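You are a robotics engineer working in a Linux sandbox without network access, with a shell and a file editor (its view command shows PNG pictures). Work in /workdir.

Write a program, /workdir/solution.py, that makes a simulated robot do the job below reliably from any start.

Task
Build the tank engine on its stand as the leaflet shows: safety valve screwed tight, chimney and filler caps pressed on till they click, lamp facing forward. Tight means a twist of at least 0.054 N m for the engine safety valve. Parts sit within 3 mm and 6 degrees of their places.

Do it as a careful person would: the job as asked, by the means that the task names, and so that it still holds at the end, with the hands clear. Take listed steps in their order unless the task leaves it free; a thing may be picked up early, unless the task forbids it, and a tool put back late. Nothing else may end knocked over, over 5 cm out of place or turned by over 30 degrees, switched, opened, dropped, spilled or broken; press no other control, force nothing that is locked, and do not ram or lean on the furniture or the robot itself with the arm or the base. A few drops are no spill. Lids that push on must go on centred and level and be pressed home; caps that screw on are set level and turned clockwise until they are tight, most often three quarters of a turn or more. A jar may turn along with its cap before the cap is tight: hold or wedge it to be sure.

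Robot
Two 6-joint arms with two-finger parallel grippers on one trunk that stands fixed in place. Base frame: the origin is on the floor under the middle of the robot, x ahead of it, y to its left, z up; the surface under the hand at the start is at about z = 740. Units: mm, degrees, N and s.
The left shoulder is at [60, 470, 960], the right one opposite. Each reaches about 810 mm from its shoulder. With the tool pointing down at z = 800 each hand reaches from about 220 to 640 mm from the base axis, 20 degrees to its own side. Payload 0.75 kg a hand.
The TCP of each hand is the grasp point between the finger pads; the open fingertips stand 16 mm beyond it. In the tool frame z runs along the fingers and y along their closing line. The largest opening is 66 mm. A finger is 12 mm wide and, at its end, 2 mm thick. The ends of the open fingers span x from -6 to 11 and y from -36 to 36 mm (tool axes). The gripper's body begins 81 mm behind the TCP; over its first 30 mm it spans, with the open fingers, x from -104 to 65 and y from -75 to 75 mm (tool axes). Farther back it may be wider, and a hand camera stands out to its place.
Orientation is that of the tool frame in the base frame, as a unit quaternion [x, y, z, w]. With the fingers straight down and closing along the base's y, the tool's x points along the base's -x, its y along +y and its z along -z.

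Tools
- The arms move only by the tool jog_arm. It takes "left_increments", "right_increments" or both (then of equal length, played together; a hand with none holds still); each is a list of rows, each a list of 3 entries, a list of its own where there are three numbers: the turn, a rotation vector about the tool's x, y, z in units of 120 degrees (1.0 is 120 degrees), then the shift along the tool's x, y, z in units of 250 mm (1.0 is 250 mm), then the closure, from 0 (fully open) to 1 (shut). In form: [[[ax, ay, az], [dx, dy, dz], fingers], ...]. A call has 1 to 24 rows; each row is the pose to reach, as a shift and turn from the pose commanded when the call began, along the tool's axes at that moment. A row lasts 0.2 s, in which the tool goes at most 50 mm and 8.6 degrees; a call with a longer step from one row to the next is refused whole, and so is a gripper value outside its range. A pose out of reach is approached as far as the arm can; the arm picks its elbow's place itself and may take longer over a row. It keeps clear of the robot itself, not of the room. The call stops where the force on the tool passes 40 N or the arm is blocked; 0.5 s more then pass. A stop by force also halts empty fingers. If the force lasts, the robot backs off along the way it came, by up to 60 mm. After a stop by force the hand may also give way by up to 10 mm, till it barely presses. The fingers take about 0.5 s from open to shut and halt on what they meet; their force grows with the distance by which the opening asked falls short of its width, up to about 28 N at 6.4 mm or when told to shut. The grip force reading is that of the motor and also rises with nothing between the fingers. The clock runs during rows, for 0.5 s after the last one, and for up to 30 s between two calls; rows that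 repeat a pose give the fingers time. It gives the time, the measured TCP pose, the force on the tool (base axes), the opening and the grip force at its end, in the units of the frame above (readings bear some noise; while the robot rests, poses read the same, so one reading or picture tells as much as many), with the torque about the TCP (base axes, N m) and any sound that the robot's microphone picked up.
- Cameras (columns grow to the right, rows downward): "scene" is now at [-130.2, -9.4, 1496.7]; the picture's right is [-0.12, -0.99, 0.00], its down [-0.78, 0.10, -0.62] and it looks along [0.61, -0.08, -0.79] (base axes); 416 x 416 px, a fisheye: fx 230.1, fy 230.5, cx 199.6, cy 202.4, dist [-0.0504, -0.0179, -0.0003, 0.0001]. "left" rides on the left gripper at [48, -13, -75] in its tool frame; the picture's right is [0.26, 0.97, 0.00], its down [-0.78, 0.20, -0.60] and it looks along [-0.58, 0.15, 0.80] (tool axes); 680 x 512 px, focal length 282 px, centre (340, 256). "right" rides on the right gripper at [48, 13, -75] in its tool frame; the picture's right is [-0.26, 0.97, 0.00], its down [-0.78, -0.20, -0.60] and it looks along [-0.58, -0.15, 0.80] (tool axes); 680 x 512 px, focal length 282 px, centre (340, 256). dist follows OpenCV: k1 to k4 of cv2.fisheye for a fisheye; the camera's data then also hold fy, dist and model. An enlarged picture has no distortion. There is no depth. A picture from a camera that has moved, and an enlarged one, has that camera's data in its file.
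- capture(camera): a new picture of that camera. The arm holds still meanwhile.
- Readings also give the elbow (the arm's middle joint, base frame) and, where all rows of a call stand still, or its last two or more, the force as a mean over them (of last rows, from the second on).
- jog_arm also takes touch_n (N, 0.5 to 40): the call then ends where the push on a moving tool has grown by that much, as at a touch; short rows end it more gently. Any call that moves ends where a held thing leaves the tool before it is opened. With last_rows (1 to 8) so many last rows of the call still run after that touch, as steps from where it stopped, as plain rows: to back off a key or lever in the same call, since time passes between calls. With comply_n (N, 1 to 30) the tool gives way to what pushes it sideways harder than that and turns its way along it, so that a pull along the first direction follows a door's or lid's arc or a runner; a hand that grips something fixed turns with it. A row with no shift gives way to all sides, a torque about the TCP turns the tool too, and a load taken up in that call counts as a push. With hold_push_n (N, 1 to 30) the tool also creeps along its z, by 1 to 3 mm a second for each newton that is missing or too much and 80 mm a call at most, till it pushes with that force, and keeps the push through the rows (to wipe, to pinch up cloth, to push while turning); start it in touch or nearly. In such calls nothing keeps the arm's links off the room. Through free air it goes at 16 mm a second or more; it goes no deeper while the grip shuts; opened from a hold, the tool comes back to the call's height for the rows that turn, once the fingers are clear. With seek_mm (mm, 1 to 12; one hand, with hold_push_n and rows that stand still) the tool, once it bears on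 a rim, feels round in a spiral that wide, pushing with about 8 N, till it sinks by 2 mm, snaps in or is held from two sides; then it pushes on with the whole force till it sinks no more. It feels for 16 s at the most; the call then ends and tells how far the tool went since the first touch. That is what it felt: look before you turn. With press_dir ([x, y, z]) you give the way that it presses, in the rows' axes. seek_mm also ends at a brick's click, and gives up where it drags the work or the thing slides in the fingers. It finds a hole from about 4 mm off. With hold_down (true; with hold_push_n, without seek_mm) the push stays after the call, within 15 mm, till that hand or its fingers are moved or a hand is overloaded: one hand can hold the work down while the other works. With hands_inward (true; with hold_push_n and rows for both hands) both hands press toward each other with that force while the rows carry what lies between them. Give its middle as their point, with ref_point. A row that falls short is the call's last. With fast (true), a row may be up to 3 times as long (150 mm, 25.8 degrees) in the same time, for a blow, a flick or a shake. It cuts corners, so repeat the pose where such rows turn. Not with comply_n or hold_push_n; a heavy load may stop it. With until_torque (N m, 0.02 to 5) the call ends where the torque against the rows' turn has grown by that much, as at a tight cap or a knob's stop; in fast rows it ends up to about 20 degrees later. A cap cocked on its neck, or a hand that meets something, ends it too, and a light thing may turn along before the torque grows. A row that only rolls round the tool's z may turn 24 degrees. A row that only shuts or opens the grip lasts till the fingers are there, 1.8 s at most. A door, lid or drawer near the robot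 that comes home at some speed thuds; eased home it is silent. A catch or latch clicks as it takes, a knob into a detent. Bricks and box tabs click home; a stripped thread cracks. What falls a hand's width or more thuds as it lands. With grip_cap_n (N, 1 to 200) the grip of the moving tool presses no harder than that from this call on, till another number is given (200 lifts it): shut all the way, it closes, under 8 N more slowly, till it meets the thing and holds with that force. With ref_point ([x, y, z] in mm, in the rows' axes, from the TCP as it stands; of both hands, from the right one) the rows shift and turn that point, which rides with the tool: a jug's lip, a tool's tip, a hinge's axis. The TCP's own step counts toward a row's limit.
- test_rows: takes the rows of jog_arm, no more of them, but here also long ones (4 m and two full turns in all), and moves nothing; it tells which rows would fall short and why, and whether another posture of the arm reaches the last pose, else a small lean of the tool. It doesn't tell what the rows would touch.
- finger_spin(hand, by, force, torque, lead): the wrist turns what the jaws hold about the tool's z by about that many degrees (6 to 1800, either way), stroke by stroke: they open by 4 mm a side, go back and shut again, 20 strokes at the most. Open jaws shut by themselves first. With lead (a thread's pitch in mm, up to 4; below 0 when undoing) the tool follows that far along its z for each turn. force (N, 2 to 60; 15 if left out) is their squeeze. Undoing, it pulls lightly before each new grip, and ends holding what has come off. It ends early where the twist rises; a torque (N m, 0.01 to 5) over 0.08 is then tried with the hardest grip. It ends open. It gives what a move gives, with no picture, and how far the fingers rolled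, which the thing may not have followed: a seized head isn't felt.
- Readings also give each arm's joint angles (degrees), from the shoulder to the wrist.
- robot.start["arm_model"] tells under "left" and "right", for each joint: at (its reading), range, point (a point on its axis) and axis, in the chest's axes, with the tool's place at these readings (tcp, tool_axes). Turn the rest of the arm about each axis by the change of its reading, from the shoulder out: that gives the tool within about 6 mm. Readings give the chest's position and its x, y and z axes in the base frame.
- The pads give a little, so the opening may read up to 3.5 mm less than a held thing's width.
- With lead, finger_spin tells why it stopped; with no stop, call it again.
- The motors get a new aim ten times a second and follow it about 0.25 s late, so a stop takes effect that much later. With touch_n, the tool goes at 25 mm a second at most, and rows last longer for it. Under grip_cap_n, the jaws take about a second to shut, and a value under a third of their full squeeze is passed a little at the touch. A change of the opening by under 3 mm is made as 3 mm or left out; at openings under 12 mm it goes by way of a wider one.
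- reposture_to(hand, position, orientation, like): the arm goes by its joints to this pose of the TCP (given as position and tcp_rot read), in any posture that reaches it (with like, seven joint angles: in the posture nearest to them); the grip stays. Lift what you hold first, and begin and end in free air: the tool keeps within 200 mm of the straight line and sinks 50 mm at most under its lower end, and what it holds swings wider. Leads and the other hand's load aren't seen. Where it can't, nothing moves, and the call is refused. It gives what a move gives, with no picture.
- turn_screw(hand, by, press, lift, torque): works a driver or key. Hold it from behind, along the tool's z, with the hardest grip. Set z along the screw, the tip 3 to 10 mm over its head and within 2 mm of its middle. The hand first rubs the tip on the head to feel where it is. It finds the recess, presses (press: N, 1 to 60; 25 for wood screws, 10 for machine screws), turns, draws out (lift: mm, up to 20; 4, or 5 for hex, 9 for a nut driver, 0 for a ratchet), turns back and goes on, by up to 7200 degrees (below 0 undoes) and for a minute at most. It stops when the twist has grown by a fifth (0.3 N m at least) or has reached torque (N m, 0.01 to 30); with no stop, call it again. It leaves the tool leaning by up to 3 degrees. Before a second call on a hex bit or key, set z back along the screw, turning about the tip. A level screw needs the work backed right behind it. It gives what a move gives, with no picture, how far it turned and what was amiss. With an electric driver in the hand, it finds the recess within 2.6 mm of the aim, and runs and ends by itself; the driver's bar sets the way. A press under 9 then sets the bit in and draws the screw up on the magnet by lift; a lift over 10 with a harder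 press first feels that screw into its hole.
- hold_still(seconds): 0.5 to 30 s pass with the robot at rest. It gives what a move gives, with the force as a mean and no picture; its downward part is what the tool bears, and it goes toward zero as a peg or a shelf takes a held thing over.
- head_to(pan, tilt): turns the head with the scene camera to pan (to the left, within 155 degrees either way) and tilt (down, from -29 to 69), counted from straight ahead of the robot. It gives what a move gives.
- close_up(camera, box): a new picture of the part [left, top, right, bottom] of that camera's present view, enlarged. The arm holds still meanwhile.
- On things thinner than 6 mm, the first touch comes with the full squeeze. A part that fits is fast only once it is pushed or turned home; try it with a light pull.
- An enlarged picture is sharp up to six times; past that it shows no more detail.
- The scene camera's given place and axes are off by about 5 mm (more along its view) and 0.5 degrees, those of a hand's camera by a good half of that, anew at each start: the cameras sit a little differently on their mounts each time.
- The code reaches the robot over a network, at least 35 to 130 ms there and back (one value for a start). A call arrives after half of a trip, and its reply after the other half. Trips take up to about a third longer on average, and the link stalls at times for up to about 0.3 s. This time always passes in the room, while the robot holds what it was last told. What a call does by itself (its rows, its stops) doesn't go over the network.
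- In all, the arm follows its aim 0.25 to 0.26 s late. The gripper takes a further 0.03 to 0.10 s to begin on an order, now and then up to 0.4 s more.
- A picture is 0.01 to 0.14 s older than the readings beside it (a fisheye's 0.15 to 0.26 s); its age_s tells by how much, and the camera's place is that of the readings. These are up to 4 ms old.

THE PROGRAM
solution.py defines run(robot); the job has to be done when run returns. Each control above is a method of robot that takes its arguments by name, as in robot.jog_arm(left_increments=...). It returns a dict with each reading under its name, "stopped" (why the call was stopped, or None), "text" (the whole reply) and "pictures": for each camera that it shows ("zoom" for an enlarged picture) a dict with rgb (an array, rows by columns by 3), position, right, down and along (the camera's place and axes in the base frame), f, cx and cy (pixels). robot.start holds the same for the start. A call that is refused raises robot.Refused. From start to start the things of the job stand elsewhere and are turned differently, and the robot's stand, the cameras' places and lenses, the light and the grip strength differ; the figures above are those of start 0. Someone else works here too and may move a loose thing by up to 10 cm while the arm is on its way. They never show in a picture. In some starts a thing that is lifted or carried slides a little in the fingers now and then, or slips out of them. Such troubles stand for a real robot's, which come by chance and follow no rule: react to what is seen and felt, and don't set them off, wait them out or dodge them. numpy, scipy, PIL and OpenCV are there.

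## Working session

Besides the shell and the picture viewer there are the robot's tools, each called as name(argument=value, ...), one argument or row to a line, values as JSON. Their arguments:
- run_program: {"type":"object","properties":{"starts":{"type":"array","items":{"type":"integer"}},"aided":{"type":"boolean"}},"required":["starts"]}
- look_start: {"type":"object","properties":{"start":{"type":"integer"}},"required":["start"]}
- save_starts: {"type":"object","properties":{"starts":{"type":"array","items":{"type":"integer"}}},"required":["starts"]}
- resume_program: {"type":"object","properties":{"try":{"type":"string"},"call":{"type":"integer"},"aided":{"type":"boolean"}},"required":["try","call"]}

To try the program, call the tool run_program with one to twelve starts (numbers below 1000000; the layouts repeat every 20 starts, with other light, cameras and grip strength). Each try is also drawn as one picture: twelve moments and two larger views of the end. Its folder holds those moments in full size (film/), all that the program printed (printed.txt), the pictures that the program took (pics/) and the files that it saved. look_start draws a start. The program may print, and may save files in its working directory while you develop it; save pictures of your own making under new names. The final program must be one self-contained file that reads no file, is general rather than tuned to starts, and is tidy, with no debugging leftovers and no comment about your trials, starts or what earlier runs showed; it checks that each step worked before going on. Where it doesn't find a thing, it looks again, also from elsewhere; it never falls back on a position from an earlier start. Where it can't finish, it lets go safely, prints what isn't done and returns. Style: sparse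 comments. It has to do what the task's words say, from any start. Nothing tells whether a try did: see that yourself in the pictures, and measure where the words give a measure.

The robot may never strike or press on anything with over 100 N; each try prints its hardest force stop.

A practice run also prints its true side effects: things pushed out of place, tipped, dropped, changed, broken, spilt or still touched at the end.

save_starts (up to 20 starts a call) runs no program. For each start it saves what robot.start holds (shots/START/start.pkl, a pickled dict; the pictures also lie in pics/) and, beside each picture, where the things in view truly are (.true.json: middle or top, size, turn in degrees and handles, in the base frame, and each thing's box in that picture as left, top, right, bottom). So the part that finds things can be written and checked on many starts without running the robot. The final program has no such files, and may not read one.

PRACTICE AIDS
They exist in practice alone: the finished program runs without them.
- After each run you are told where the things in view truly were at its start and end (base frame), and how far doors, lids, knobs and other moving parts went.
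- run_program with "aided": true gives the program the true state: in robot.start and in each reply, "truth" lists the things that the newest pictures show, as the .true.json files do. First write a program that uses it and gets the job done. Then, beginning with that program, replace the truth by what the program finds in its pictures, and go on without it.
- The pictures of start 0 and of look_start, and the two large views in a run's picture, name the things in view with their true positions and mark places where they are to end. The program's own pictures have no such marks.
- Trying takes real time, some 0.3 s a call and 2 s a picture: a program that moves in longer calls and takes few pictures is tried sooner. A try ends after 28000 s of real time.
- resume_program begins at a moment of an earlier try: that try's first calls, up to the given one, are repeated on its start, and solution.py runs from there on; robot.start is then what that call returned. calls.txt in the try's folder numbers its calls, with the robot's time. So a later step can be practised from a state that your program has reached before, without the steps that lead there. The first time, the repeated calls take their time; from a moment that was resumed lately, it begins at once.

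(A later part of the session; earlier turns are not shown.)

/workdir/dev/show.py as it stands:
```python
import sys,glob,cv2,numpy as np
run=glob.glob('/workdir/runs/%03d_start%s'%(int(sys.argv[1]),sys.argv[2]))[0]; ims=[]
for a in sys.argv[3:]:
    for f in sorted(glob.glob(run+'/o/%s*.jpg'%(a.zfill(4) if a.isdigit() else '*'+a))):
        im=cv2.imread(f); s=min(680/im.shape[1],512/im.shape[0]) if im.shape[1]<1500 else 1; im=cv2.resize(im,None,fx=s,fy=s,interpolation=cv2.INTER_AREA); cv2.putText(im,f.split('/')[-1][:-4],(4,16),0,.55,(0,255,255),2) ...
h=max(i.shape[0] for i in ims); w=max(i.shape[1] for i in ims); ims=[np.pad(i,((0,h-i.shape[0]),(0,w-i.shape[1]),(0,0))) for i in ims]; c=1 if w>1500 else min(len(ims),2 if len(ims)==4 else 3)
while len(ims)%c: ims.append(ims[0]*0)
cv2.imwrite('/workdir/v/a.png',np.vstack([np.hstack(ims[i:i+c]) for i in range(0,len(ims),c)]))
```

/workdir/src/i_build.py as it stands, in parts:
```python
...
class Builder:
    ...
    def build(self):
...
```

run_program(
  starts=[1,8,11,19],
  aided=true,
)

```text
start 1: the program ran to its end; ended at 146 s after 128 calls; force stops 0; side effects: none; picture: runs/024_start1/film.png
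truly, at the start (base frame, mm): wheelset middle [514.0, 319.0, 765.0], turned 177.0 degrees; wheelset middle [327.0, 317.0, 765.0], turned -139.0 degrees; engine chassis middle [400.0, -78.0, 770.0], turned -94.0 degrees; side tank middle [460.0, 195.0, 767.0], turned -90.0 degrees; side tank middle [387.0, 158.0, 767.0], turned -102.0 degrees; smokebox middle [678.0, 195.0, 775.0], turned 42.0 degrees; engine boiler middle [590.0, 220.0, 782.0], turned -94.0 degrees; gas tank middle [563.0, -382.0, 773.0], turned -79.0 degrees; engine cab middle [774.0, -395.0, 782.0], turned -29.0 degrees; coal bunker middle [373.0, -277.0, 767.0], turned 178.0 degrees; cab roof middle [388.0, -466.0, 760.0], turned 56.0 degrees; steam dome middle [513.0, -330.0, 762.0], turned 101.0 degrees; sand dome middle [477.0, -417.0, 760.0], turned 172.0 degrees; footplate toolbox middle [376.0, -362.0, 758.0], turned -162.0 degrees; engine safety valve middle [654.0, 124.0, 748.0], turned 3.0 degrees; engine chimney middle [626.0, -334.0, 759.0], turned 116.0 degrees
truly, at the end (base frame, mm): wheelset middle [514.0, 319.0, 765.0], turned 177.0 degrees; wheelset middle [327.0, 317.0, 765.0], turned -139.0 degrees; engine chassis middle [400.0, -78.0, 770.0], turned -94.0 degrees; side tank middle [460.0, 195.0, 767.0], turned -90.0 degrees; side tank middle [387.0, 158.0, 767.0], turned -102.0 degrees; smokebox middle [678.0, 195.0, 775.0], turned 42.0 degrees; engine boiler middle [590.0, 220.0, 782.0], turned -94.0 degrees; gas tank middle [563.0, -382.0, 773.0], turned -79.0 degrees; engine cab middle [774.0, -395.0, 782.0], turned -29.0 degrees; coal bunker middle [373.0, -277.0, 767.0], turned 178.0 degrees; cab roof middle [388.0, -466.0, 760.0], turned 56.0 degrees; steam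 dome middle [513.0, -330.0, 762.0], turned 101.0 degrees; head lamp middle [588.0, -247.0, 761.0], turned 178.0 degrees; engine safety valve middle [654.0, 124.0, 748.0], turned 3.0 degrees; engine chimney middle [626.0, -334.0, 759.0], turned 116.0 degrees; filler cap middle [606.0, -297.0, 755.0], turned 80.0 degrees

start 8: the program ran to its end; ended at 1081 s after 943 calls; force stops 0; side effects: none; picture: runs/024_start8/film.png
truly, at the start (base frame, mm): wheelset middle [463.0, 314.0, 770.0], turned -15.0 degrees; wheelset middle [353.0, 181.0, 770.0], turned -100.0 degrees; engine chassis middle [350.0, -28.0, 770.0], turned -94.0 degrees; side tank middle [410.0, 245.0, 767.0], turned -90.0 degrees; side tank middle [317.0, 342.0, 767.0], turned 177.0 degrees; smokebox middle [570.0, -3.0, 784.0], turned 162.0 degrees; engine boiler middle [576.0, 297.0, 782.0], turned -55.0 degrees; gas tank middle [491.0, -447.0, 753.0], turned -178.0 degrees; engine cab middle [710.0, -260.0, 782.0], turned -177.0 degrees; coal bunker middle [286.0, -288.0, 767.0], turned -90.0 degrees; cab roof middle [367.0, -391.0, 761.0], turned -33.0 degrees; steam dome middle [264.0, -209.0, 757.0], turned 103.0 degrees; sand dome middle [455.0, -276.0, 760.0], turned -5.0 degrees; head lamp middle [540.0, -278.0, 761.0], turned 137.0 degrees; footplate toolbox middle [449.0, -327.0, 758.0], turned 21.0 degrees; engine safety valve middle [560.0, 60.0, 767.0], turned -90.0 degrees
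truly, at the end (base frame, mm): engine chassis middle [480.0, -27.0, 796.0], turned -90.0 degrees; side tank middle [560.0, -27.0, 759.0], turned -89.0 degrees; side tank middle [445.0, -28.0, 828.0], turned -90.0 degrees; smokebox middle [479.0, 54.0, 845.0], turned -91.0 degrees; engine boiler middle [479.0, -25.0, 843.0], turned -89.0 degrees; engine cab middle [481.0, -105.0, 852.0], turned -89.0 degrees; cab roof middle [481.0, -105.0, 900.0], turned -89.0 degrees; steam dome middle [479.0, -22.0, 881.0], turned 32.0 degrees; sand dome middle [479.0, 12.0, 879.0], turned 107.0 degrees; head lamp middle [479.0, 84.0, 822.0], turned -102.0 degrees; footplate toolbox middle [443.0, 55.0, 819.0], turned -90.0 degrees; engine chimney middle [479.0, 51.0, 895.0], turned 173.0 degrees; filler cap middle [577.0, 13.0, 759.0], turned -89.0 degrees
16 fitted 1081.0 86.815104636

start 11: the program ran to its end; ended at 401 s after 307 calls; force stops 0; side effects: lo tank0 is still touched; picture: runs/024_start11/film.png
truly, at the start (base frame, mm): wheelset middle [471.0, 315.0, 770.0], turned 25.0 degrees; wheelset middle [354.0, 232.0, 770.0], turned -101.0 degrees; engine chassis middle [400.0, 22.0, 770.0], turned -94.0 degrees; side tank middle [376.0, 415.0, 764.0], turned -26.0 degrees; side tank middle [515.0, 295.0, 767.0], turned -89.0 degrees; smokebox middle [627.0, 278.0, 784.0], turned 175.0 degrees; engine boiler middle [668.0, 364.0, 779.0], turned -33.0 degrees; gas tank middle [686.0, -275.0, 764.0], turned 130.0 degrees; engine cab middle [599.0, -211.0, 791.0], turned -126.0 degrees; coal bunker middle [353.0, -303.0, 767.0], turned 73.0 degrees; cab roof middle [437.0, -343.0, 761.0], turned 176.0 degrees; steam dome middle [399.0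, -164.0, 762.0], turned -33.0 degrees; sand dome middle [335.0, -348.0, 760.0], turned 109.0 degrees; head lamp middle [571.0, -288.0, 761.0], turned 21.0 degrees; footplate toolbox middle [449.0, -192.0, 758.0], turned -98.0 degrees; engine safety valve middle [665.0, 178.0, 748.0], turned 64.0 degrees
truly, at the end (base frame, mm): wheelset middle [531.0, -25.0, 784.0], turned 90.0 degrees; engine chassis middle [531.0, 22.0, 796.0], turned -90.0 degrees; side tank middle [345.0, -542.0, 1018.0], turned -3.0 degrees; side tank middle [565.0, 22.0, 828.0], turned -90.0 degrees; smokebox middle [627.0, 278.0, 784.0], turned 175.0 degrees; engine boiler middle [668.0, 364.0, 779.0], turned -33.0 degrees; engine cab middle [599.0, -211.0, 791.0], turned -126.0 degrees; coal bunker middle [353.0, -303.0, 767.0], turned 73.0 degrees; cab roof middle [437.0, -343.0, 761.0], turned 176.0 degrees; steam dome middle [399.0, -164.0, 762.0], turned -33.0 degrees; sand dome middle [335.0, -348.0, 760.0], turned 109.0 degrees; head lamp middle [571.0, -288.0, 761.0], turned 21.0 degrees; footplate toolbox middle [494.0, 104.0, 819.0], turned -90.0 degrees
5 fitted 400.9 24.449462994

start 19: the program ran to its end; ended at 857 s after 589 calls; force stops 0; side effects: lo dome is still touched; picture: runs/024_start19/film.png
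truly, at the start (base frame, mm): wheelset middle [320.0, 377.0, 770.0], turned -25.0 degrees; wheelset middle [422.0, 271.0, 770.0], turned -95.0 degrees; engine chassis middle [350.0, 72.0, 770.0], turned -94.0 degrees; side tank middle [462.0, 352.0, 767.0], turned 76.0 degrees; side tank middle [363.0, 465.0, 764.0], turned -153.0 degrees; smokebox middle [630.0, 349.0, 775.0], turned 177.0 degrees; engine boiler middle [591.0, 435.0, 779.0], turned 21.0 degrees; gas tank middle [546.0, -223.0, 773.0], turned -150.0 degrees; engine cab middle [520.0, -373.0, 762.0], turned 83.0 degrees; coal bunker middle [423.0, -130.0, 767.0], turned -94.0 degrees; cab roof middle [307.0, -232.0, 761.0], turned -100.0 degrees; steam dome middle [460.0, -260.0, 762.0], turned 59.0 degrees; sand dome middle [286.0, -137.0, 760.0], turned -140.0 degrees; head lamp middle [489.0, -176.0, 761.0], turned -29.0 degrees; footplate toolbox middle [422.0, -266.0, 758.0], turned -91.0 degrees; engine safety valve middle [608.0, 85.0, 748.0], turned -131.0 degrees
truly, at the end (base frame, mm): engine chassis middle [479.0, 72.0, 796.0], turned -90.0 degrees; side tank middle [513.0, 72.0, 828.0], turned -90.0 degrees; side tank middle [444.0, 72.0, 828.0], turned -90.0 degrees; smokebox middle [479.0, 152.0, 845.0], turned -90.0 degrees; engine boiler middle [477.0, 72.0, 847.0], turned -87.0 degrees; gas tank middle [546.0, -223.0, 773.0], turned -151.0 degrees; engine cab middle [520.0, -373.0, 762.0], turned 83.0 degrees; coal bunker middle [423.0, -130.0, 767.0], turned -94.0 degrees; cab roof middle [307.0, -232.0, 761.0], turned -100.0 degrees; steam dome middle [339.0, -538.0, 1017.0], turned 79.0 degrees; sand dome middle [475.0, 106.0, 885.0], turned -143.0 degrees; footplate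 toolbox middle [443.0, 155.0, 819.0], turned -90.0 degrees; engine safety valve middle [479.0, 36.0, 888.0], turned -34.0 degrees; engine chimney middle [576.0, -91.0, 759.0], turned -69.0 degrees; filler cap middle [519.0, -118.0, 755.0], turned 75.0 degrees; filler cap middle [531.0, -154.0, 755.0], turned 3.0 degrees
11 fitted 857.1 39.926646502
```

```bash
cd /workdir; grep probe runs/024_start1/trace.txt; grep ' rot ' runs/024_start1/trace.txt | cut -d' ' -f4- | awk '{printf "%s | ", $0; if (NR%3==0) print ""}' | sed 's/\.0\b//g'; for s in 8 11 19; do echo == $s; grep -E 'SEATED|>>>|!' runs/024_start$s/trace.txt | cut -c1-200; done
```

```text
5 9s probe 52 40 1 [40.0, 48.2, 39.4] F 15.34
6 12s probe 40 52 1 [40.0, 41.6, 51.8] F 15.65
8 15s probe 52 40 2 [40.0, 47.9, 39.9] F 15.75
9 17s probe 40 52 2 [40.0, 41.6, 51.9] F 15.11
11 20s probe 52 40 4 [40.0, 47.7, 40.4] F 14.98
12 21s probe 40 52 4 [40.0, 41.1, 52.7] F 15.27
14 24s probe 52 40 8 [40.0, 47.9, 40.1] F 16.55
15 25s probe 40 52 8 [39.9, 41.2, 52.6] F 11.84
17 31s probe 42 32 1 [40.0, 52.0, 32.5] F 2.21
18 34s probe 32 42 1 [40.0, 46.6, 42.8] F 17.27
20 36s probe 42 32 2 [40.0, 52.1, 32.5] F 16.77
21 38s probe 32 42 2 [40.0, 46.7, 42.6] F 17.50
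23 41s probe 42 32 4 [40.0, 51.7, 33.3] F 16.74
24 42s probe 32 42 4 [40.0, 47.0, 42.0] F 16.61
26 45s probe 42 32 8 [40.0, 51.9, 33.0] F 16.26
27 46s probe 32 42 8 [40.0, 46.6, 42.7] F 17.75
29 51s probe 34 26 1 [40.0, 56.2, 24.7] F 2.01
30 53s probe 26 34 1 [40.0, 51.0, 35.1] F 19.88
32 56s probe 34 26 2 [40.0, 56.0, 25.3] F 15.93
33 58s probe 26 34 2 [40.0, 51.2, 34.1] F 4.88
35 60s probe 34 26 4 [40.0, 55.7, 26.0] F 4.88
36 62s probe 26 34 4 [40.0, 51.1, 34.7] F 16.43
38 64s probe 34 26 8 [40.0, 55.5, 26.4] F 3.23
39 65s probe 26 34 8 [40.0, 51.1, 34.9] F 18.54
41 69s probe 28 21 1 [40.0, 58.2, 21.6] F 12.46
42 71s probe 21 28 1 [40.0, 54.5, 28.4] F 19.99
44 74s probe 28 21 2 [40.0, 58.4, 21.1] F 12.83
45 76s probe 21 28 2 [40.0, 54.4, 28.6] F 19.16
47 78s probe 28 21 4 [40.0, 57.8, 22.2] F 8.67
48 79s probe 21 28 4 [40.0, 54.2, 28.9] F 12.80
50 82s probe 28 21 8 [40.0, 58.2, 21.4] F 13.42
51 82s probe 21 28 8 [40.0, 54.6, 28.4] F 19.00
y 0.00 [-7, 277, 21] [0.4, -0.9, -25.3] | y 0.25 [-8, 279, 21] [0.3, -1, -25.2] | y 0.50 [-10, 327, 20] [-1.3, -2, -25.2] | 
y 0.75 [-10, 331, 20] [-1.3, -2, -25] | y 1.00 [-8, 364, 19] [-1.8, -2.4, -21.6] | y 1.25 [-8, 360, 18] [-1.8, -2.3, -21.3] | 
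y 1.50 [-10, 375, 18] [-2.1, -2.4, -20.2] | y 1.75 [-10, 392, 19] [-2.5, -2.8, -19.7] | y 2.00 [-7, 390, 18] [-2.4, -2.7, -19.4] | 
y 2.25 [-6, 408, 19] [-2.1, -2.7, -14.1] | y 2.50 [-6, 407, 18] [-2.1, -2.6, -13.1] | y 2.75 [-6, 403, 18] [-2, -2.5, -13] | 
y 3.00 [11, 430, 7] [-2.1, -2.9, -10.1] | y 2.75 [-2, 435, 10] [-2.5, -2.5, -9.6] | y 2.50 [-1, 428, 11] [-2.2, -2.5, -9.2] | 
y 2.25 [-1, 364, 14] [-0.7, -1.4, -11.9] | y 2.00 [1, 365, 10] [-0.8, -1.4, -12.1] | y 1.75 [-2, 358, 13] [-0.9, -1.2, -13.2] | 
y 1.50 [-2, 340, 8] [-0.8, -0.9, -15.2] | y 1.25 [-0, 339, 10] [-0.8, -1.3, -17.3] | y 1.00 [-0, 340, 10] [-0.9, -1.4, -17.4] | 
y 0.75 [-2, 320, 12] [-1.1, -1.4, -21.3] | y 0.50 [-3, 317, 12] [-1.2, -1.4, -21.5] | y 0.25 [-3, 296, 13] [-0.8, -1.1, -21.8] | 
y 0.00 [-3, 308, 11] [-1.7, -1.7, -24.9] | x 0.00 [-3, 307, 11] [-1.7, -1.7, -24.8] | x 0.25 [-4, 306, 12] [-1.8, -1.8, -24.8] | 
x 0.50 [29, 285, -2] [-0.6, -2.3, -25.9] | x 0.75 [29, 286, -3] [-0.7, -2.3, -25.8] | x 1.00 [94, 282, -21] [-1.1, -1.9, -25.6] | 
x 1.25 [97, 282, -23] [-1.2, -2, -25.5] | x 1.50 [97, 280, -23] [-1.2, -2, -25.3] | x 1.75 [173, 276, 12] [-0.8, -2.4, -25] | 
x 2.00 [170, 270, 16] [-0.8, -2.3, -24.5] | x 2.25 [204, 302, 4] [-2, -2.7, -24.2] | x 2.50 [232, 261, -4] [-0.6, -2.4, -24.2] | 
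x 2.75 [269, 277, -16] [-1.3, -2.5, -24.1] | x 3.00 [269, 275, -16] [-1.3, -2.5, -23.8] | x 2.75 [269, 273, -16] [-1.3, -2.5, -23.6] | 
x 2.50 [267, 268, -15] [-1.2, -2.4, -23.3] | x 2.25 [247, 270, -7] [-1.9, -1.8, -23.1] | x 2.00 [228, 269, -1] [-2.3, -1.3, -22.9] | 
x 1.75 [210, 269, 6] [-2.7, -0.9, -22.5] | x 1.50 [193, 268, 4] [-2.5, -1.1, -22.3] | x 1.25 [157, 268, 2] [-2.6, -1, -22.2] | 
x 1.00 [132, 267, 12] [-2.5, -1.1, -22] | x 0.75 [114, 264, 18] [-2.8, -0.6, -22.1] | x 0.50 [74, 266, -20] [-2.9, -0.6, -22] | 
x 0.25 [40, 264, -14] [-2.9, -0.6, -21.8] | x 0.00 [23, 262, -17] [-2.7, -0.7, -21.7] | z 0.00 [23, 264, -17] [-2.9, -0.8, -21.5] | 
z 0.25 [13, 264, -6] [-2.8, -1, -21.4] | z 0.50 [7, 259, -2] [-2.7, -1, -21.2] | z 0.75 [7, 258, -2] [-2.7, -1, -21] | 
z 1.00 [7, 257, 69] [-2.7, -0.9, -21] | z 1.25 [8, 254, 69] [-2.6, -0.9, -20.8] | z 1.50 [8, 252, 121] [-2.5, -1, -20.6] | 
z 1.75 [6, 250, 123] [-2.4, -1, -20.5] | z 2.00 [5, 249, 122] [-2.6, -0.9, -20.2] | z 2.25 [-1, 246, 186] [-2.6, -0.8, -20.1] | 
z 2.50 [-1, 244, 186] [-2.6, -0.8, -19.9] | z 2.75 [2, 236, 267] [-2.4, -0.7, -19.8] | z 3.00 [0, 232, 267] [-2.4, -0.7, -19.8] | 
z 2.75 [0, 230, 267] [-2.4, -0.7, -19.8] | z 2.50 [1, 231, 268] [-2.4, -0.8, -19.8] | z 2.25 [1, 237, 231] [-2.5, -1.3, -19.5] | 
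z 2.00 [1, 236, 232] [-2.4, -1.3, -19.3] | z 1.75 [-0, 242, 200] [-2.6, -1.4, -19.1] | z 1.50 [-1, 234, 163] [-2.3, -1.1, -18.9] | 
z 1.25 [-1, 236, 163] [-2.3, -1.1, -18.7] | z 1.00 [-1, 232, 122] [-2.2, -1.1, -18.5] | z 0.75 [-2, 236, 80] [-2.2, -1.2, -18.4] | 
z 0.50 [-1, 230, 79] [-2.1, -1.1, -18.1] | z 0.25 [0, 228, 39] [-2, -1.1, -18] | z 0.00 [-4, 229, -5] [-2, -1.2, -18] | 
== 8
56 72s >>> down [0.3, 0.1, 0.5] [0.4, 0.2, 0.2]
60 75s SEATED front wheelset m 0.81 [-0.2, 0.4, -0.4] [-0.1, -0.4, 0.1] truth-me [0.4, -8.4, -0.4] t11 y90.0 cpu 10
92 108s >>> down [-0.8, -1.7, 1.8] [0.3, -2.2, 1.5]
96 112s SEATED rear wheelset m 0.81 [0.0, -1.4, 1.7] [-2.4, -0.3, 1.0] truth-me [-0.2, -8.6, -1.6] t26 y-90.0 cpu 11
125 154s >>> down [-0.6, 1.0, 0.4] [0.5, -0.2, -0.7]
128 158s SEATED chassis m 0.83 [-0.5, 1.0, -0.3] [0.2, -0.1, -0.7] truth-me [-0.3, -9.0, -0.6] t0 y-90.0 cpu 12
154 191s >>> down [0.6, 0.1, 0.9] [-0.6, 0.0, 0.0]
158 195s NOT SEATED toolbox m 0.90 [-0.6, 0.4, -6.7] [-1.4, 2.9, -0.3] truth-me [0.6, -8.5, 6.0] t0 y-90.0 cpu 13
158 195s >>> no way to bring the toolbox to its place
158 195s >>> FAILED toolbox
185 234s >>> down [-0.2, 1.2, 1.9] [0.6, 0.6, 0.1]
189 238s SEATED right tank m 0.84 [0.2, -0.6, 0.4] [-0.3, -0.7, -0.2] truth-me [-0.3, -8.9, -1.2] t0 y-90.0 cpu 14
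210 267s >>> down [0.4, -0.4, 0.6] [0.2, -0.8, -0.7]
213 270s SEATED left tank m 0.80 [0.1, -0.1, 0.2] [-1.0, 0.5, -0.6] truth-me [0.6, -8.3, -0.3] t0 y-90.0 cpu 15
239 310s >>> down [-0.2, -0.1, -0.1] [-0.1, -0.4, -0.4]
243 314s SEATED lamp m 0.84 [0.5, -0.5, 0.1] [-0.5, 0.5, -1.5] truth-me [-0.3, -9.4, -2.2] t0 y-102.0 cpu 17
308 399s >>> down [-0.0, -0.4, 0.9] [-0.1, 0.2, -0.5]
312 402s SEATED smokebox m 0.81 [1.7, -0.3, 0.1] [0.3, -1.4, -0.3] truth-me [-0.3, -9.1, -1.4] t0 y-90.0 cpu 23
367 486s >>> down [0.3, -0.3, 0.7] [0.2, -0.5, 0.1]
370 490s SEATED boiler m 0.87 [0.3, -0.2, 0.8] [0.1, -0.1, 0.1] truth-me [-0.2, -8.7, -1.2] t0 y-89.0 cpu 30
375 499s >>> the valve isn't where it was
391 511s >>> the valve isn't where it was
406 523s >>> the valve isn't where it was
422 534s >>> the valve isn't where it was
438 544s >>> the valve isn't where it was
438 544s >>> FAILED safety valve
468 586s >>> down [0.1, 0.3, -0.2] [-0.2, 2.0, 0.1]
472 590s SEATED sand dome m 0.87 [0.0, -0.4, 0.8] [0.1, 0.6, -0.2] truth-me [0.2, -8.3, -1.8] t0 y107.0 cpu 45
500 628s >>> the steam dome didn't go down
510 636s >>> down [4.4, 1.1, 1.4] [10.5, 4.6, -0.4]
514 640s NOT SEATED steam dome m 0.70 [1.6, -0.6, 0.4] [-0.8, -4.1, -0.5] truth-me [-0.3, -9.0, -1.8] t0 y19.0 cpu 47
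551 678s >>> down [0.3, -0.6, 1.3] [0.5, -0.5, -0.1]
555 682s SEATED steam dome m 0.87 [0.1, -0.2, 1.1] [0.3, 0.2, -0.1] truth-me [0.0, -8.6, -2.4] t0 y32.0 cpu 51
559 686s >>> the bunker isn't where it was
601 729s >>> the bunker didn't go down
618 748s >>> down [-0.5, -0.6, 2.4] [0.3, 1.1, 0.0]
622 751s SEATED bunker m 0.64 [-0.4, -0.4, 1.5] [1.0, 0.7, 0.2] truth-me [-0.1, -8.0, -2.6] t0 y-90.0 cpu 55
652 794s >>> down [-0.9, -0.4, 1.8] [-2.4, -1.1, -0.0]
656 797s SEATED gas tank m 0.71 [-2.0, 0.3, 2.3] [0.7, -1.9, -0.0] truth-me [0.8, -6.0, -2.6] t0 y-9.0 cpu 58
688 847s >>> down [-0.1, -0.7, 1.6] [-0.3, 0.3, 0.6]
692 850s SEATED cab m 0.64 [0.1, -0.1, 0.8] [0.2, 0.2, 0.5] truth-me [0.7, -8.6, -0.4] t0 y-89.0 cpu 61
719 890s >>> down [-0.2, -0.9, 0.3] [-0.4, 0.0, -0.2]
723 893s SEATED roof m 0.83 [-0.3, -0.5, 0.4] [-0.1, -0.1, -0.2] truth-me [0.5, -8.5, -1.4] t0 y-89.0 cpu 62
792 1003s >>> down [0.2, 0.5, 1.2] [1.4, -0.7, 0.2]
798 1009s    ! jog_arm ['heard: snap']
799 1010s >>> click False
803 1013s SEATED right filler cap m 0.01 [2.4, -0.2, -0.9] [0.2, -0.3, 0.2] truth-me [62.5, -10.8, -86.5] t90 y-89.0 cpu 78
903 1019s >>> FAILED left filler cap
930 1062s >>> down [-0.1, 0.7, 2.5] [0.2, 0.5, -0.2]
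931 1064s    ! jog_arm ['heard: snap']
937 1070s >>> click False
941 1074s SEATED chimney m 0.76 [-0.5, -0.5, 1.0] [-1.7, 1.4, -0.4] truth-me [-0.3, -8.4, -1.2] t0 y173.0 cpu 87
== 11
60 76s >>> down [-0.2, 0.3, 0.8] [0.4, -0.4, 0.3]
64 79s SEATED front wheelset m 0.81 [-0.6, 0.2, 0.9] [-0.3, 0.5, 0.0] truth-me [-0.9, 1.5, -0.7] t5 y90.0 cpu 11
104 126s >>> down [1.3, 0.3, 0.7] [0.2, -0.2, -0.2]
108 129s SEATED rear wheelset m 0.82 [1.1, 0.3, 0.6] [-0.2, 0.2, -0.2] truth-me [-1.4, 0.8, -0.3] t69 y90.0 cpu 14
134 168s >>> down [0.3, 0.3, 0.8] [-0.2, -0.2, 0.7]
137 171s SEATED chassis m 0.81 [-0.9, 0.2, 0.1] [0.2, 0.2, 0.6] truth-me [-0.9, 1.6, 0.1] t0 y-89.0 cpu 15
184 231s >>> down [-0.6, -0.7, 0.5] [-0.4, 0.1, -0.8]
188 234s SEATED toolbox m 0.85 [-0.5, -0.3, -0.6] [0.2, 1.9, 0.4] truth-me [-0.6, 1.4, 1.0] t0 y-90.0 cpu 18
213 267s >>> down [-0.4, 0.5, 0.6] [0.4, 0.3, 0.0]
217 270s SEATED right tank m 0.84 [0.2, -0.2, 0.9] [0.8, -0.8, -0.0] truth-me [-1.5, 1.2, -0.6] t0 y-90.0 cpu 19
260 338s >>> the left tank didn't go down
274 356s >>> the left tank didn't go down
282 366s >>> the left tank didn't go down
292 379s >>> the left tank didn't go down
306 397s >>> the left tank didn't go down
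306 397s >>> FAILED left tank
== 19
78 110s >>> down [-0.2, 0.5, 1.2] [-0.2, 0.5, -0.5]
82 114s SEATED front wheelset m 0.76 [0.5, 0.4, 0.3] [0.2, -0.1, -0.1] truth-me [3.5, -10.6, -0.3] t17 y90.0 cpu 15
108 148s >>> down [0.1, 0.4, 1.6] [0.0, 0.2, 0.2]
112 152s SEATED rear wheelset m 0.79 [0.1, 0.3, 0.3] [-0.1, 0.2, 0.1] truth-me [2.6, -10.2, -0.4] t79 y-90.0 cpu 16
138 191s >>> down [0.4, 0.8, 1.6] [-0.8, -0.9, 0.2]
141 195s SEATED chassis m 0.79 [0.2, 0.7, 0.2] [0.5, 0.3, 0.1] truth-me [2.9, -10.5, -0.2] t0 y-90.0 cpu 17
183 253s >>> down [0.5, 0.6, 0.3] [-0.2, 0.3, -0.2]
187 258s SEATED toolbox m 0.83 [0.9, 0.5, -0.5] [0.6, -2.9, 0.1] truth-me [3.2, -9.7, 0.9] t0 y-90.0 cpu 20
212 294s >>> down [0.4, 1.6, 0.8] [0.6, 2.4, 0.2]
215 298s SEATED right tank m 0.82 [0.1, -0.4, -0.0] [-1.0, 1.2, 0.2] truth-me [2.8, -10.8, -0.2] t0 y-90.0 cpu 21
236 327s >>> down [-0.1, 0.5, 2.0] [-0.1, -0.1, 0.1]
239 332s SEATED left tank m 0.79 [0.3, -0.3, 0.6] [-1.1, -0.5, -0.3] truth-me [2.7, -10.1, 0.6] t0 y-91.0 cpu 22
287 402s >>> down [-0.1, -0.1, 1.8] [-0.0, -0.3, -0.2]
291 406s SEATED lamp m 0.88 [-0.1, 0.0, 1.9] [-0.3, -0.2, 0.6] truth-me [4.2, -11.0, -1.7] t0 y-89.0 cpu 26
317 438s >>> down [-1.0, -0.0, 2.0] [-0.3, -0.1, -0.1]
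321 442s SEATED smokebox m 0.78 [-0.9, -0.3, 1.4] [-0.5, -0.2, -0.2] truth-me [3.5, -10.3, -0.7] t0 y-90.0 cpu 27
356 501s >>> down [0.1, -0.1, 2.1] [0.1, 0.1, -0.1]
359 505s SEATED boiler m 0.84 [0.4, -0.1, 1.4] [0.0, 0.2, 0.1] truth-me [3.0, -9.8, -0.8] t0 y-90.0 cpu 29
381 534s >>> down [-0.0, -0.6, 3.2] [-0.2, -1.3, -0.1]
381 534s >>> stroke 55 -10
386 538s >>> valve [0.1, 0.2, 4.0] [-1.0, 0.6, 167.2] ce: 0.1
393 550s >>> valve [-0.3, -0.3, 3.0] [-1.1, 0.7, 164.4] ce: 0.1
400 561s >>> valve [-0.1, 0.1, 3.3] [-1.0, 0.4, 158.6] ce: 0.1
407 573s >>> valve [0.0, 0.2, 3.2] [-0.9, 0.4, 154.0] ce: 0.1
414 584s >>> valve [-0.3, -0.3, 2.3] [-1.1, 0.5, 150.0] ce: 0.0
421 596s >>> valve [-0.2, -0.1, 2.5] [-1.0, 0.5, 146.1] ce: 0.0
428 607s >>> valve [-0.1, 0.0, 2.5] [-1.0, 0.4, 141.3] ce: 0.1
435 618s >>> valve [-0.2, -0.2, 1.9] [-1.0, 0.3, 135.7] ce: 0.0
442 628s SEATED safety valve m 0.58 [-0.1, 0.4, 2.4] [-0.7, 0.0, 0.2] truth-me [2.2, -9.8, 0.6] t0 y-44.0 cpu 32
446 634s >>> the left arm stopped: out of reach
475 674s >>> down [0.1, -0.4, 0.9] [0.1, 0.6, 0.2]
479 678s SEATED sand dome m 0.83 [1.2, 0.3, 0.4] [0.2, -1.2, -0.4] truth-me [3.4, -11.3, -0.8] t0 y-146.0 cpu 34
498 710s >>> the right arm stopped: out of reach
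508 736s >>> the right arm stopped: out of reach
526 767s >>> the steam dome didn't go down
535 779s >>> the steam dome didn't go down
548 796s >>> the steam dome didn't go down
559 811s >>> the steam dome didn't go down
572 830s >>> the steam dome didn't go down
587 850s >>> the steam dome didn't go down
587 850s >>> FAILED steam dome
```

```bash
cd /workdir
awk '$1>=236 && $1<=275' runs/024_start11/trace.txt | cut -c1-170; echo; awk '$1>=480 && $1<=540' runs/024_start19/trace.txt | cut -c1-170
```

```text
236 306s     follow None [0.2, -0.5, 0.0] q3 103 F 3
238 306s   exam tank True m 0.81 sh 1.00 [-1.5, 1.6, -2.5, 0.5, 0.3, -0.7] w 32.30 truth-me [-1.8, 9.1, -0.5] t90 y-81.0
239 308s     follow None [-0.1, -0.9, -1.3] q3 101 F 6
240 309s     follow None [-0.5, -0.8, 0.0] q3 101 F 7
241 311s     creep [-0.6, 0.8, -0.9] [-0.3, 0.2, -0.1]
241 311s    settle 0.58 calls 2
242 312s     creep [0.1, -0.7, -1.2] [-0.2, 0.3, -0.1]
244 314s     follow tank [0.2, -0.1, 0.4] q3 99 F 5
245 314s   load tank True m 0.70 sh 1.00 [1.9, -0.6, 4.0, 1.1, -3.2, 1.4] w 20.60 truth-me [-2.8, 7.7, 4.7] t90 y60.0
245 314s  plan tank right cost 1.59 final tilts 37 55 w 20.60 0.1s
247 321s     follow tank [-0.7, -0.6, -0.5] q3 67 F 9
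248 321s   load tank True m 0.71 sh 1.00 [-1.4, -0.0, -4.3, 0.3, 3.0, 0.9] w 20.60 truth-me [-0.4, 1.9, -7.6] t176 y-90.0
249 323s     follow tank [0.4, -1.3, 0.2] q3 66 F 12
250 324s     creep [0.6, -0.1, -0.3] [-0.0, -0.4, -0.1]
251 326s     follow tank [-1.0, 0.8, 0.3] q3 66 F 9
252 327s     creep [1.0, -0.6, -0.8] [0.1, -0.3, 0.2]
253 328s     follow tank [1.1, -0.1, -1.4] q3 65 F 12
254 329s     creep [0.3, -0.4, 1.7] [-0.1, -0.1, 0.3]
255 331s     follow tank [0.3, 0.2, -0.6] q3 65 F 8
256 332s     creep [-0.5, 0.1, 1.7] [-0.1, -0.2, -0.0]
256 332s    settle 0.49 calls 8
257 334s     creep [0.2, 1.5, 5.9] [0.4, -0.3, -0.1]
258 335s     creep [1.0, 2.9, 5.9] [1.0, -0.6, -0.1]
259 336s     creep [1.7, 3.9, 6.1] [1.6, -1.0, -0.1]
260 338s     follow tank [1.1, 1.0, 0.5] q3 65 F 5
260 338s >>> the left tank didn't go down
260 338s  plan tank right cost 1.40 final tilts 52 52 w 20.60 0.1s
261 339s     follow tank [1.1, 0.2, -0.6] q3 65 F 12
262 339s   load tank True m 0.73 sh 1.00 [-0.0, 0.0, -0.1, -0.1, -1.1, -0.0] w 20.60 truth-me [-0.8, 0.8, -8.2] t176 y-90.0
263 341s     follow tank [1.5, 2.0, 2.1] q3 65 F 4
264 342s     creep [1.5, 1.1, 3.2] [0.3, -0.7, 0.0]
265 344s     follow tank [-2.0, -1.9, -3.3] q3 67 F 12
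266 345s     creep [0.6, 0.2, 1.9] [0.1, -0.3, 0.2]
267 346s     follow tank [0.7, 0.7, 1.2] q3 65 F 12
268 347s     creep [0.5, -0.2, 1.7] [-0.2, -0.0, 0.3]
269 349s     follow tank [-0.5, -1.2, -1.5] q3 66 F 7
270 350s     creep [0.3, -0.4, 1.8] [0.0, -0.3, 0.1]
270 350s    settle 0.48 calls 8
271 352s     creep [1.5, 1.3, 6.0] [0.5, -0.4, 0.1]
272 353s     creep [2.9, 2.7, 6.1] [1.0, -0.8, -0.1]
273 354s     creep [2.7, 3.7, 5.6] [2.0, -1.1, -0.3]
274 356s     follow tank [0.1, -0.4, -0.5] q3 66 F 6
274 356s >>> the left tank didn't go down
274 356s  plan tank right cost 1.46 final tilts 53 53 w 20.60 0.1s
275 357s     follow tank [0.9, 0.8, 1.0] q3 65 F 8

480 682s     follow None [0.8, 0.2, -0.3] q3 110 F 7
481 685s     follow None [0.6, 0.1, -0.1] q3 44 F 16
483 685s   exam steam dome True m 0.87 sh 1.00 [-0.1, 0.2, 1.1, -0.1, 1.5, 0.2] w 35.50 truth-me [0.3, -10.0, -1.6] t0 y59.0
484 687s     follow None [1.5, 0.2, -0.3] q3 49 F 17
485 688s     follow None [-0.4, 0.5, -0.1] q3 51 F 5
486 690s     creep [0.2, 0.1, -0.2] [0.1, -0.0, -0.1]
486 690s    settle 0.31 calls 2
487 691s     creep [0.8, 0.0, 1.0] [-0.0, -0.0, -0.1]
489 694s     follow steam dome [-1.0, 0.2, 0.5] q3 55 F 16
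491 694s   load steam dome True m 0.80 sh 0.98 [-0.2, -0.1, -0.2, 0.1, -0.2, -0.1] w 24.10 truth-me [0.6, -10.4, -0.9] t0 y59.0
491 694s  plan steam dome right cost 1.17 final tilts 37 37 w 24.10 0.1s
493 700s     follow steam dome [0.0, -0.4, -0.9] q3 36 F 5
495 700s   load steam dome True m 0.73 sh 1.00 [0.4, -0.5, 1.3, 3.7, 14.8, 2.8] w 24.10 truth-me [2.8, -11.1, -1.5] t0 y-24.0
497 710s     follow steam dome [-0.4, 1.1, 0.3] q3 13 F 4
498 710s >>> the right arm stopped: out of reach
500 717s     creep [-1.2, -0.8, -25.1] [-1.4, 1.2, -0.3]
501 720s     creep [-0.9, 0.4, 23.4] [-0.1, 0.0, 0.2]
502 723s     creep [0.1, -0.4, -15.4] [-1.1, 0.9, -0.4]
503 724s  plan steam dome right cost 5.56 stage [342.  -1. 749.] tilts 22 23 w 24.10 0.5s
505 734s     follow steam dome [-0.2, 2.8, -0.1] q3 69 F 4
507 734s   load steam dome True m 0.75 sh 0.98 [-0.8, 0.6, -0.9, -4.6, -15.0, -1.1] w 24.10 truth-me [2.8, -8.6, -0.9] t16 y-113.0
508 736s >>> the right arm stopped: out of reach
509 738s     creep [-1.1, 0.1, -1.2] [0.2, -0.1, 0.3]
510 739s     creep [-1.2, -0.2, -1.0] [0.0, -0.1, 0.4]
511 740s     creep [-1.0, -0.4, -0.7] [-0.1, -0.0, 0.6]
512 741s  plan steam dome right cost 1.25 final tilts 34 37 w 24.10 0.1s
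514 751s     follow steam dome [1.0, -1.1, -1.1] q3 35 F 3
516 751s   load steam dome True m 0.72 sh 0.98 [0.0, -0.0, -0.0, -1.0, -0.2, 1.0] w 24.10 truth-me [2.7, -10.4, -1.2] t1 y-22.0
517 753s     follow steam dome [1.4, -1.1, -0.4] q3 34 F 5
518 754s     creep [0.7, -0.3, -0.4] [0.2, 0.1, -0.3]
519 756s     follow steam dome [-0.9, -0.8, -0.3] q3 35 F 5
520 758s     creep [-1.3, 0.2, -0.0] [-0.2, 0.2, -0.2]
521 760s     follow steam dome [0.3, -0.2, -0.4] q3 34 F 2
522 761s     creep [-0.2, 0.4, 1.1] [-0.2, -0.0, -0.1]
522 761s    settle 0.43 calls 6
523 762s     creep [1.2, 2.1, 6.8] [0.8, 0.2, -0.5]
524 764s     creep [1.6, 2.7, 6.8] [1.6, -0.3, -0.7]
525 765s     creep [0.6, 3.1, 6.9] [2.4, -0.8, -0.9]
526 767s     follow steam dome [0.8, 0.2, -0.8] q3 32 F 19
526 767s >>> the steam dome didn't go down
526 767s  plan steam dome right cost 1.35 final tilts 38 38 w 24.00 0.1s
527 769s     follow steam dome [1.1, -0.4, -0.2] q3 33 F 18
529 769s   load steam dome True m 0.73 sh 0.98 [0.2, 0.1, -0.2, -0.5, -0.6, 1.1] w 24.00 truth-me [3.0, -9.9, -1.7] t1 y-20.0
530 771s     follow steam dome [-0.8, 0.8, -5.4] q3 34 F 15
531 772s     creep [-0.1, -0.3, 0.3] [-0.5, 0.4, -0.1]
531 772s    settle 0.31 calls 2
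532 774s     creep [0.6, 0.8, 7.4] [-0.1, 0.3, 0.0]
533 775s     creep [2.2, 3.3, 7.3] [1.1, -0.1, -0.4]
534 777s     creep [0.9, 3.3, 7.6] [2.0, -0.5, -0.8]
535 779s     follow steam dome [1.6, -0.1, -0.8] q3 33 F 18
535 779s >>> the steam dome didn't go down
535 779s  plan steam dome right cost 1.33 final tilts 38 38 w 24.00 0.1s
536 780s     follow steam dome [2.1, 0.7, -0.1] q3 32 F 5
538 780s   load steam dome True m 0.75 sh 0.98 [-0.1, -0.1, 0.2, -0.2, -0.3, 0.0] w 24.00 truth-me [2.5, -10.1, -1.0] t1 y-19.0
539 783s     follow steam dome [-0.5, 0.7, -6.3] q3 34 F 8
540 784s     creep [-1.4, 1.2, 0.2] [-0.2, 0.3, -0.1]
```

```bash
cd /workdir && awk '$1>=218 && $1<=238' runs/024_start11/trace.txt | grep -vE 'follow|creep' | cut -c1-170; python3 dev/show.py 24 11 0221_exam 0238_exam 0245_load 0248_load 0262_load 2>/dev/null; ls runs/024_start11/o | grep -E '^02[1-6]' | tr '\n' ' '; ls runs/024_start19/o | grep -E '^0(49|5[0-3])' | tr '\n' ' '
```

```text
219 274s   exam tank True m 0.87 sh 1.00 [0.0, -1.2, -6.8, 160.4, -77.0, 19.3] w 32.10 truth-me [1.4, 4.0, 7.0] t12 y-26.0
219 274s  plan tank left cost 10.59 stage [400. -60. 801.] tilts 32 53 w 21.00 1.0s
221 278s   exam tank True m 0.78 sh 0.84 [1.1, 0.2, 0.4, 1.3, 1.0, -0.4] w 32.10 truth-me [0.3, 3.8, 6.5] t12 y-26.0
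224 283s    settle 0.64 calls 2
228 287s   load tank True m 0.76 sh 1.00 [-0.3, -0.1, 0.4, -0.5, -0.2, 0.0] w 20.60 truth-me [0.3, 3.3, 7.3] t12 y-26.0
228 287s  plan tank left cost 8.66 stage [400. -60. 801.] tilts 33 53 w 20.60 1.0s
230 292s   load tank True m 0.81 sh 1.00 [0.1, -0.0, -0.0, -0.1, -0.0, 0.2] w 20.60 truth-me [-1.6, 9.1, 0.1] t90 y-135.0
234 298s  plan tank right cost 3.19 final tilts 37 52 w 21.00 0.1s
238 306s   exam tank True m 0.81 sh 1.00 [-1.5, 1.6, -2.5, 0.5, 0.3, -0.7] w 32.30 truth-me [-1.8, 9.1, -0.5] t90 y-81.0
0213_load_tank.jpg 0213_look.jpg 0216_look.jpg 0217_seat_righttank.jpg 0219_exam_tank.jpg 0219_look.jpg 0221_exam_tank.jpg 0221_look.jpg 0228_load_tank.jpg 0228_look.jpg 0230_load_tank.jpg 0230_look.jpg 0237_look.jpg 0238_exam_tank.jpg 0245_load_tank.jpg 0245_look.jpg 0248_load_tank.jpg 0248_look.jpg 0262_load_tank.jpg 0262_look.jpg 0490_look.jpg 0491_load_steamdome.jpg 0494_look.jpg 0495_load_steamdome.jpg 0506_look.jpg 0507_load_steamdome.jpg 0515_look.jpg 0516_load_steamdome.jpg 0528_look.jpg 0529_load_steamdome.jpg 0537_look.jpg 0538_load_steamdome.jpg 
```

```bash
cd /workdir && python3 dev/show.py 24 11 0219_exam_tank 0228_load_tank 0248_load_tank && cp v/a.png v/b.png && python3 dev/show.py 24 19 0491_load_steamdome 0495_load_steamdome 0516_load_steamdome 0528_look 0529_load_steamdome 0538_load_steamdome
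```

```text
(no output)
```

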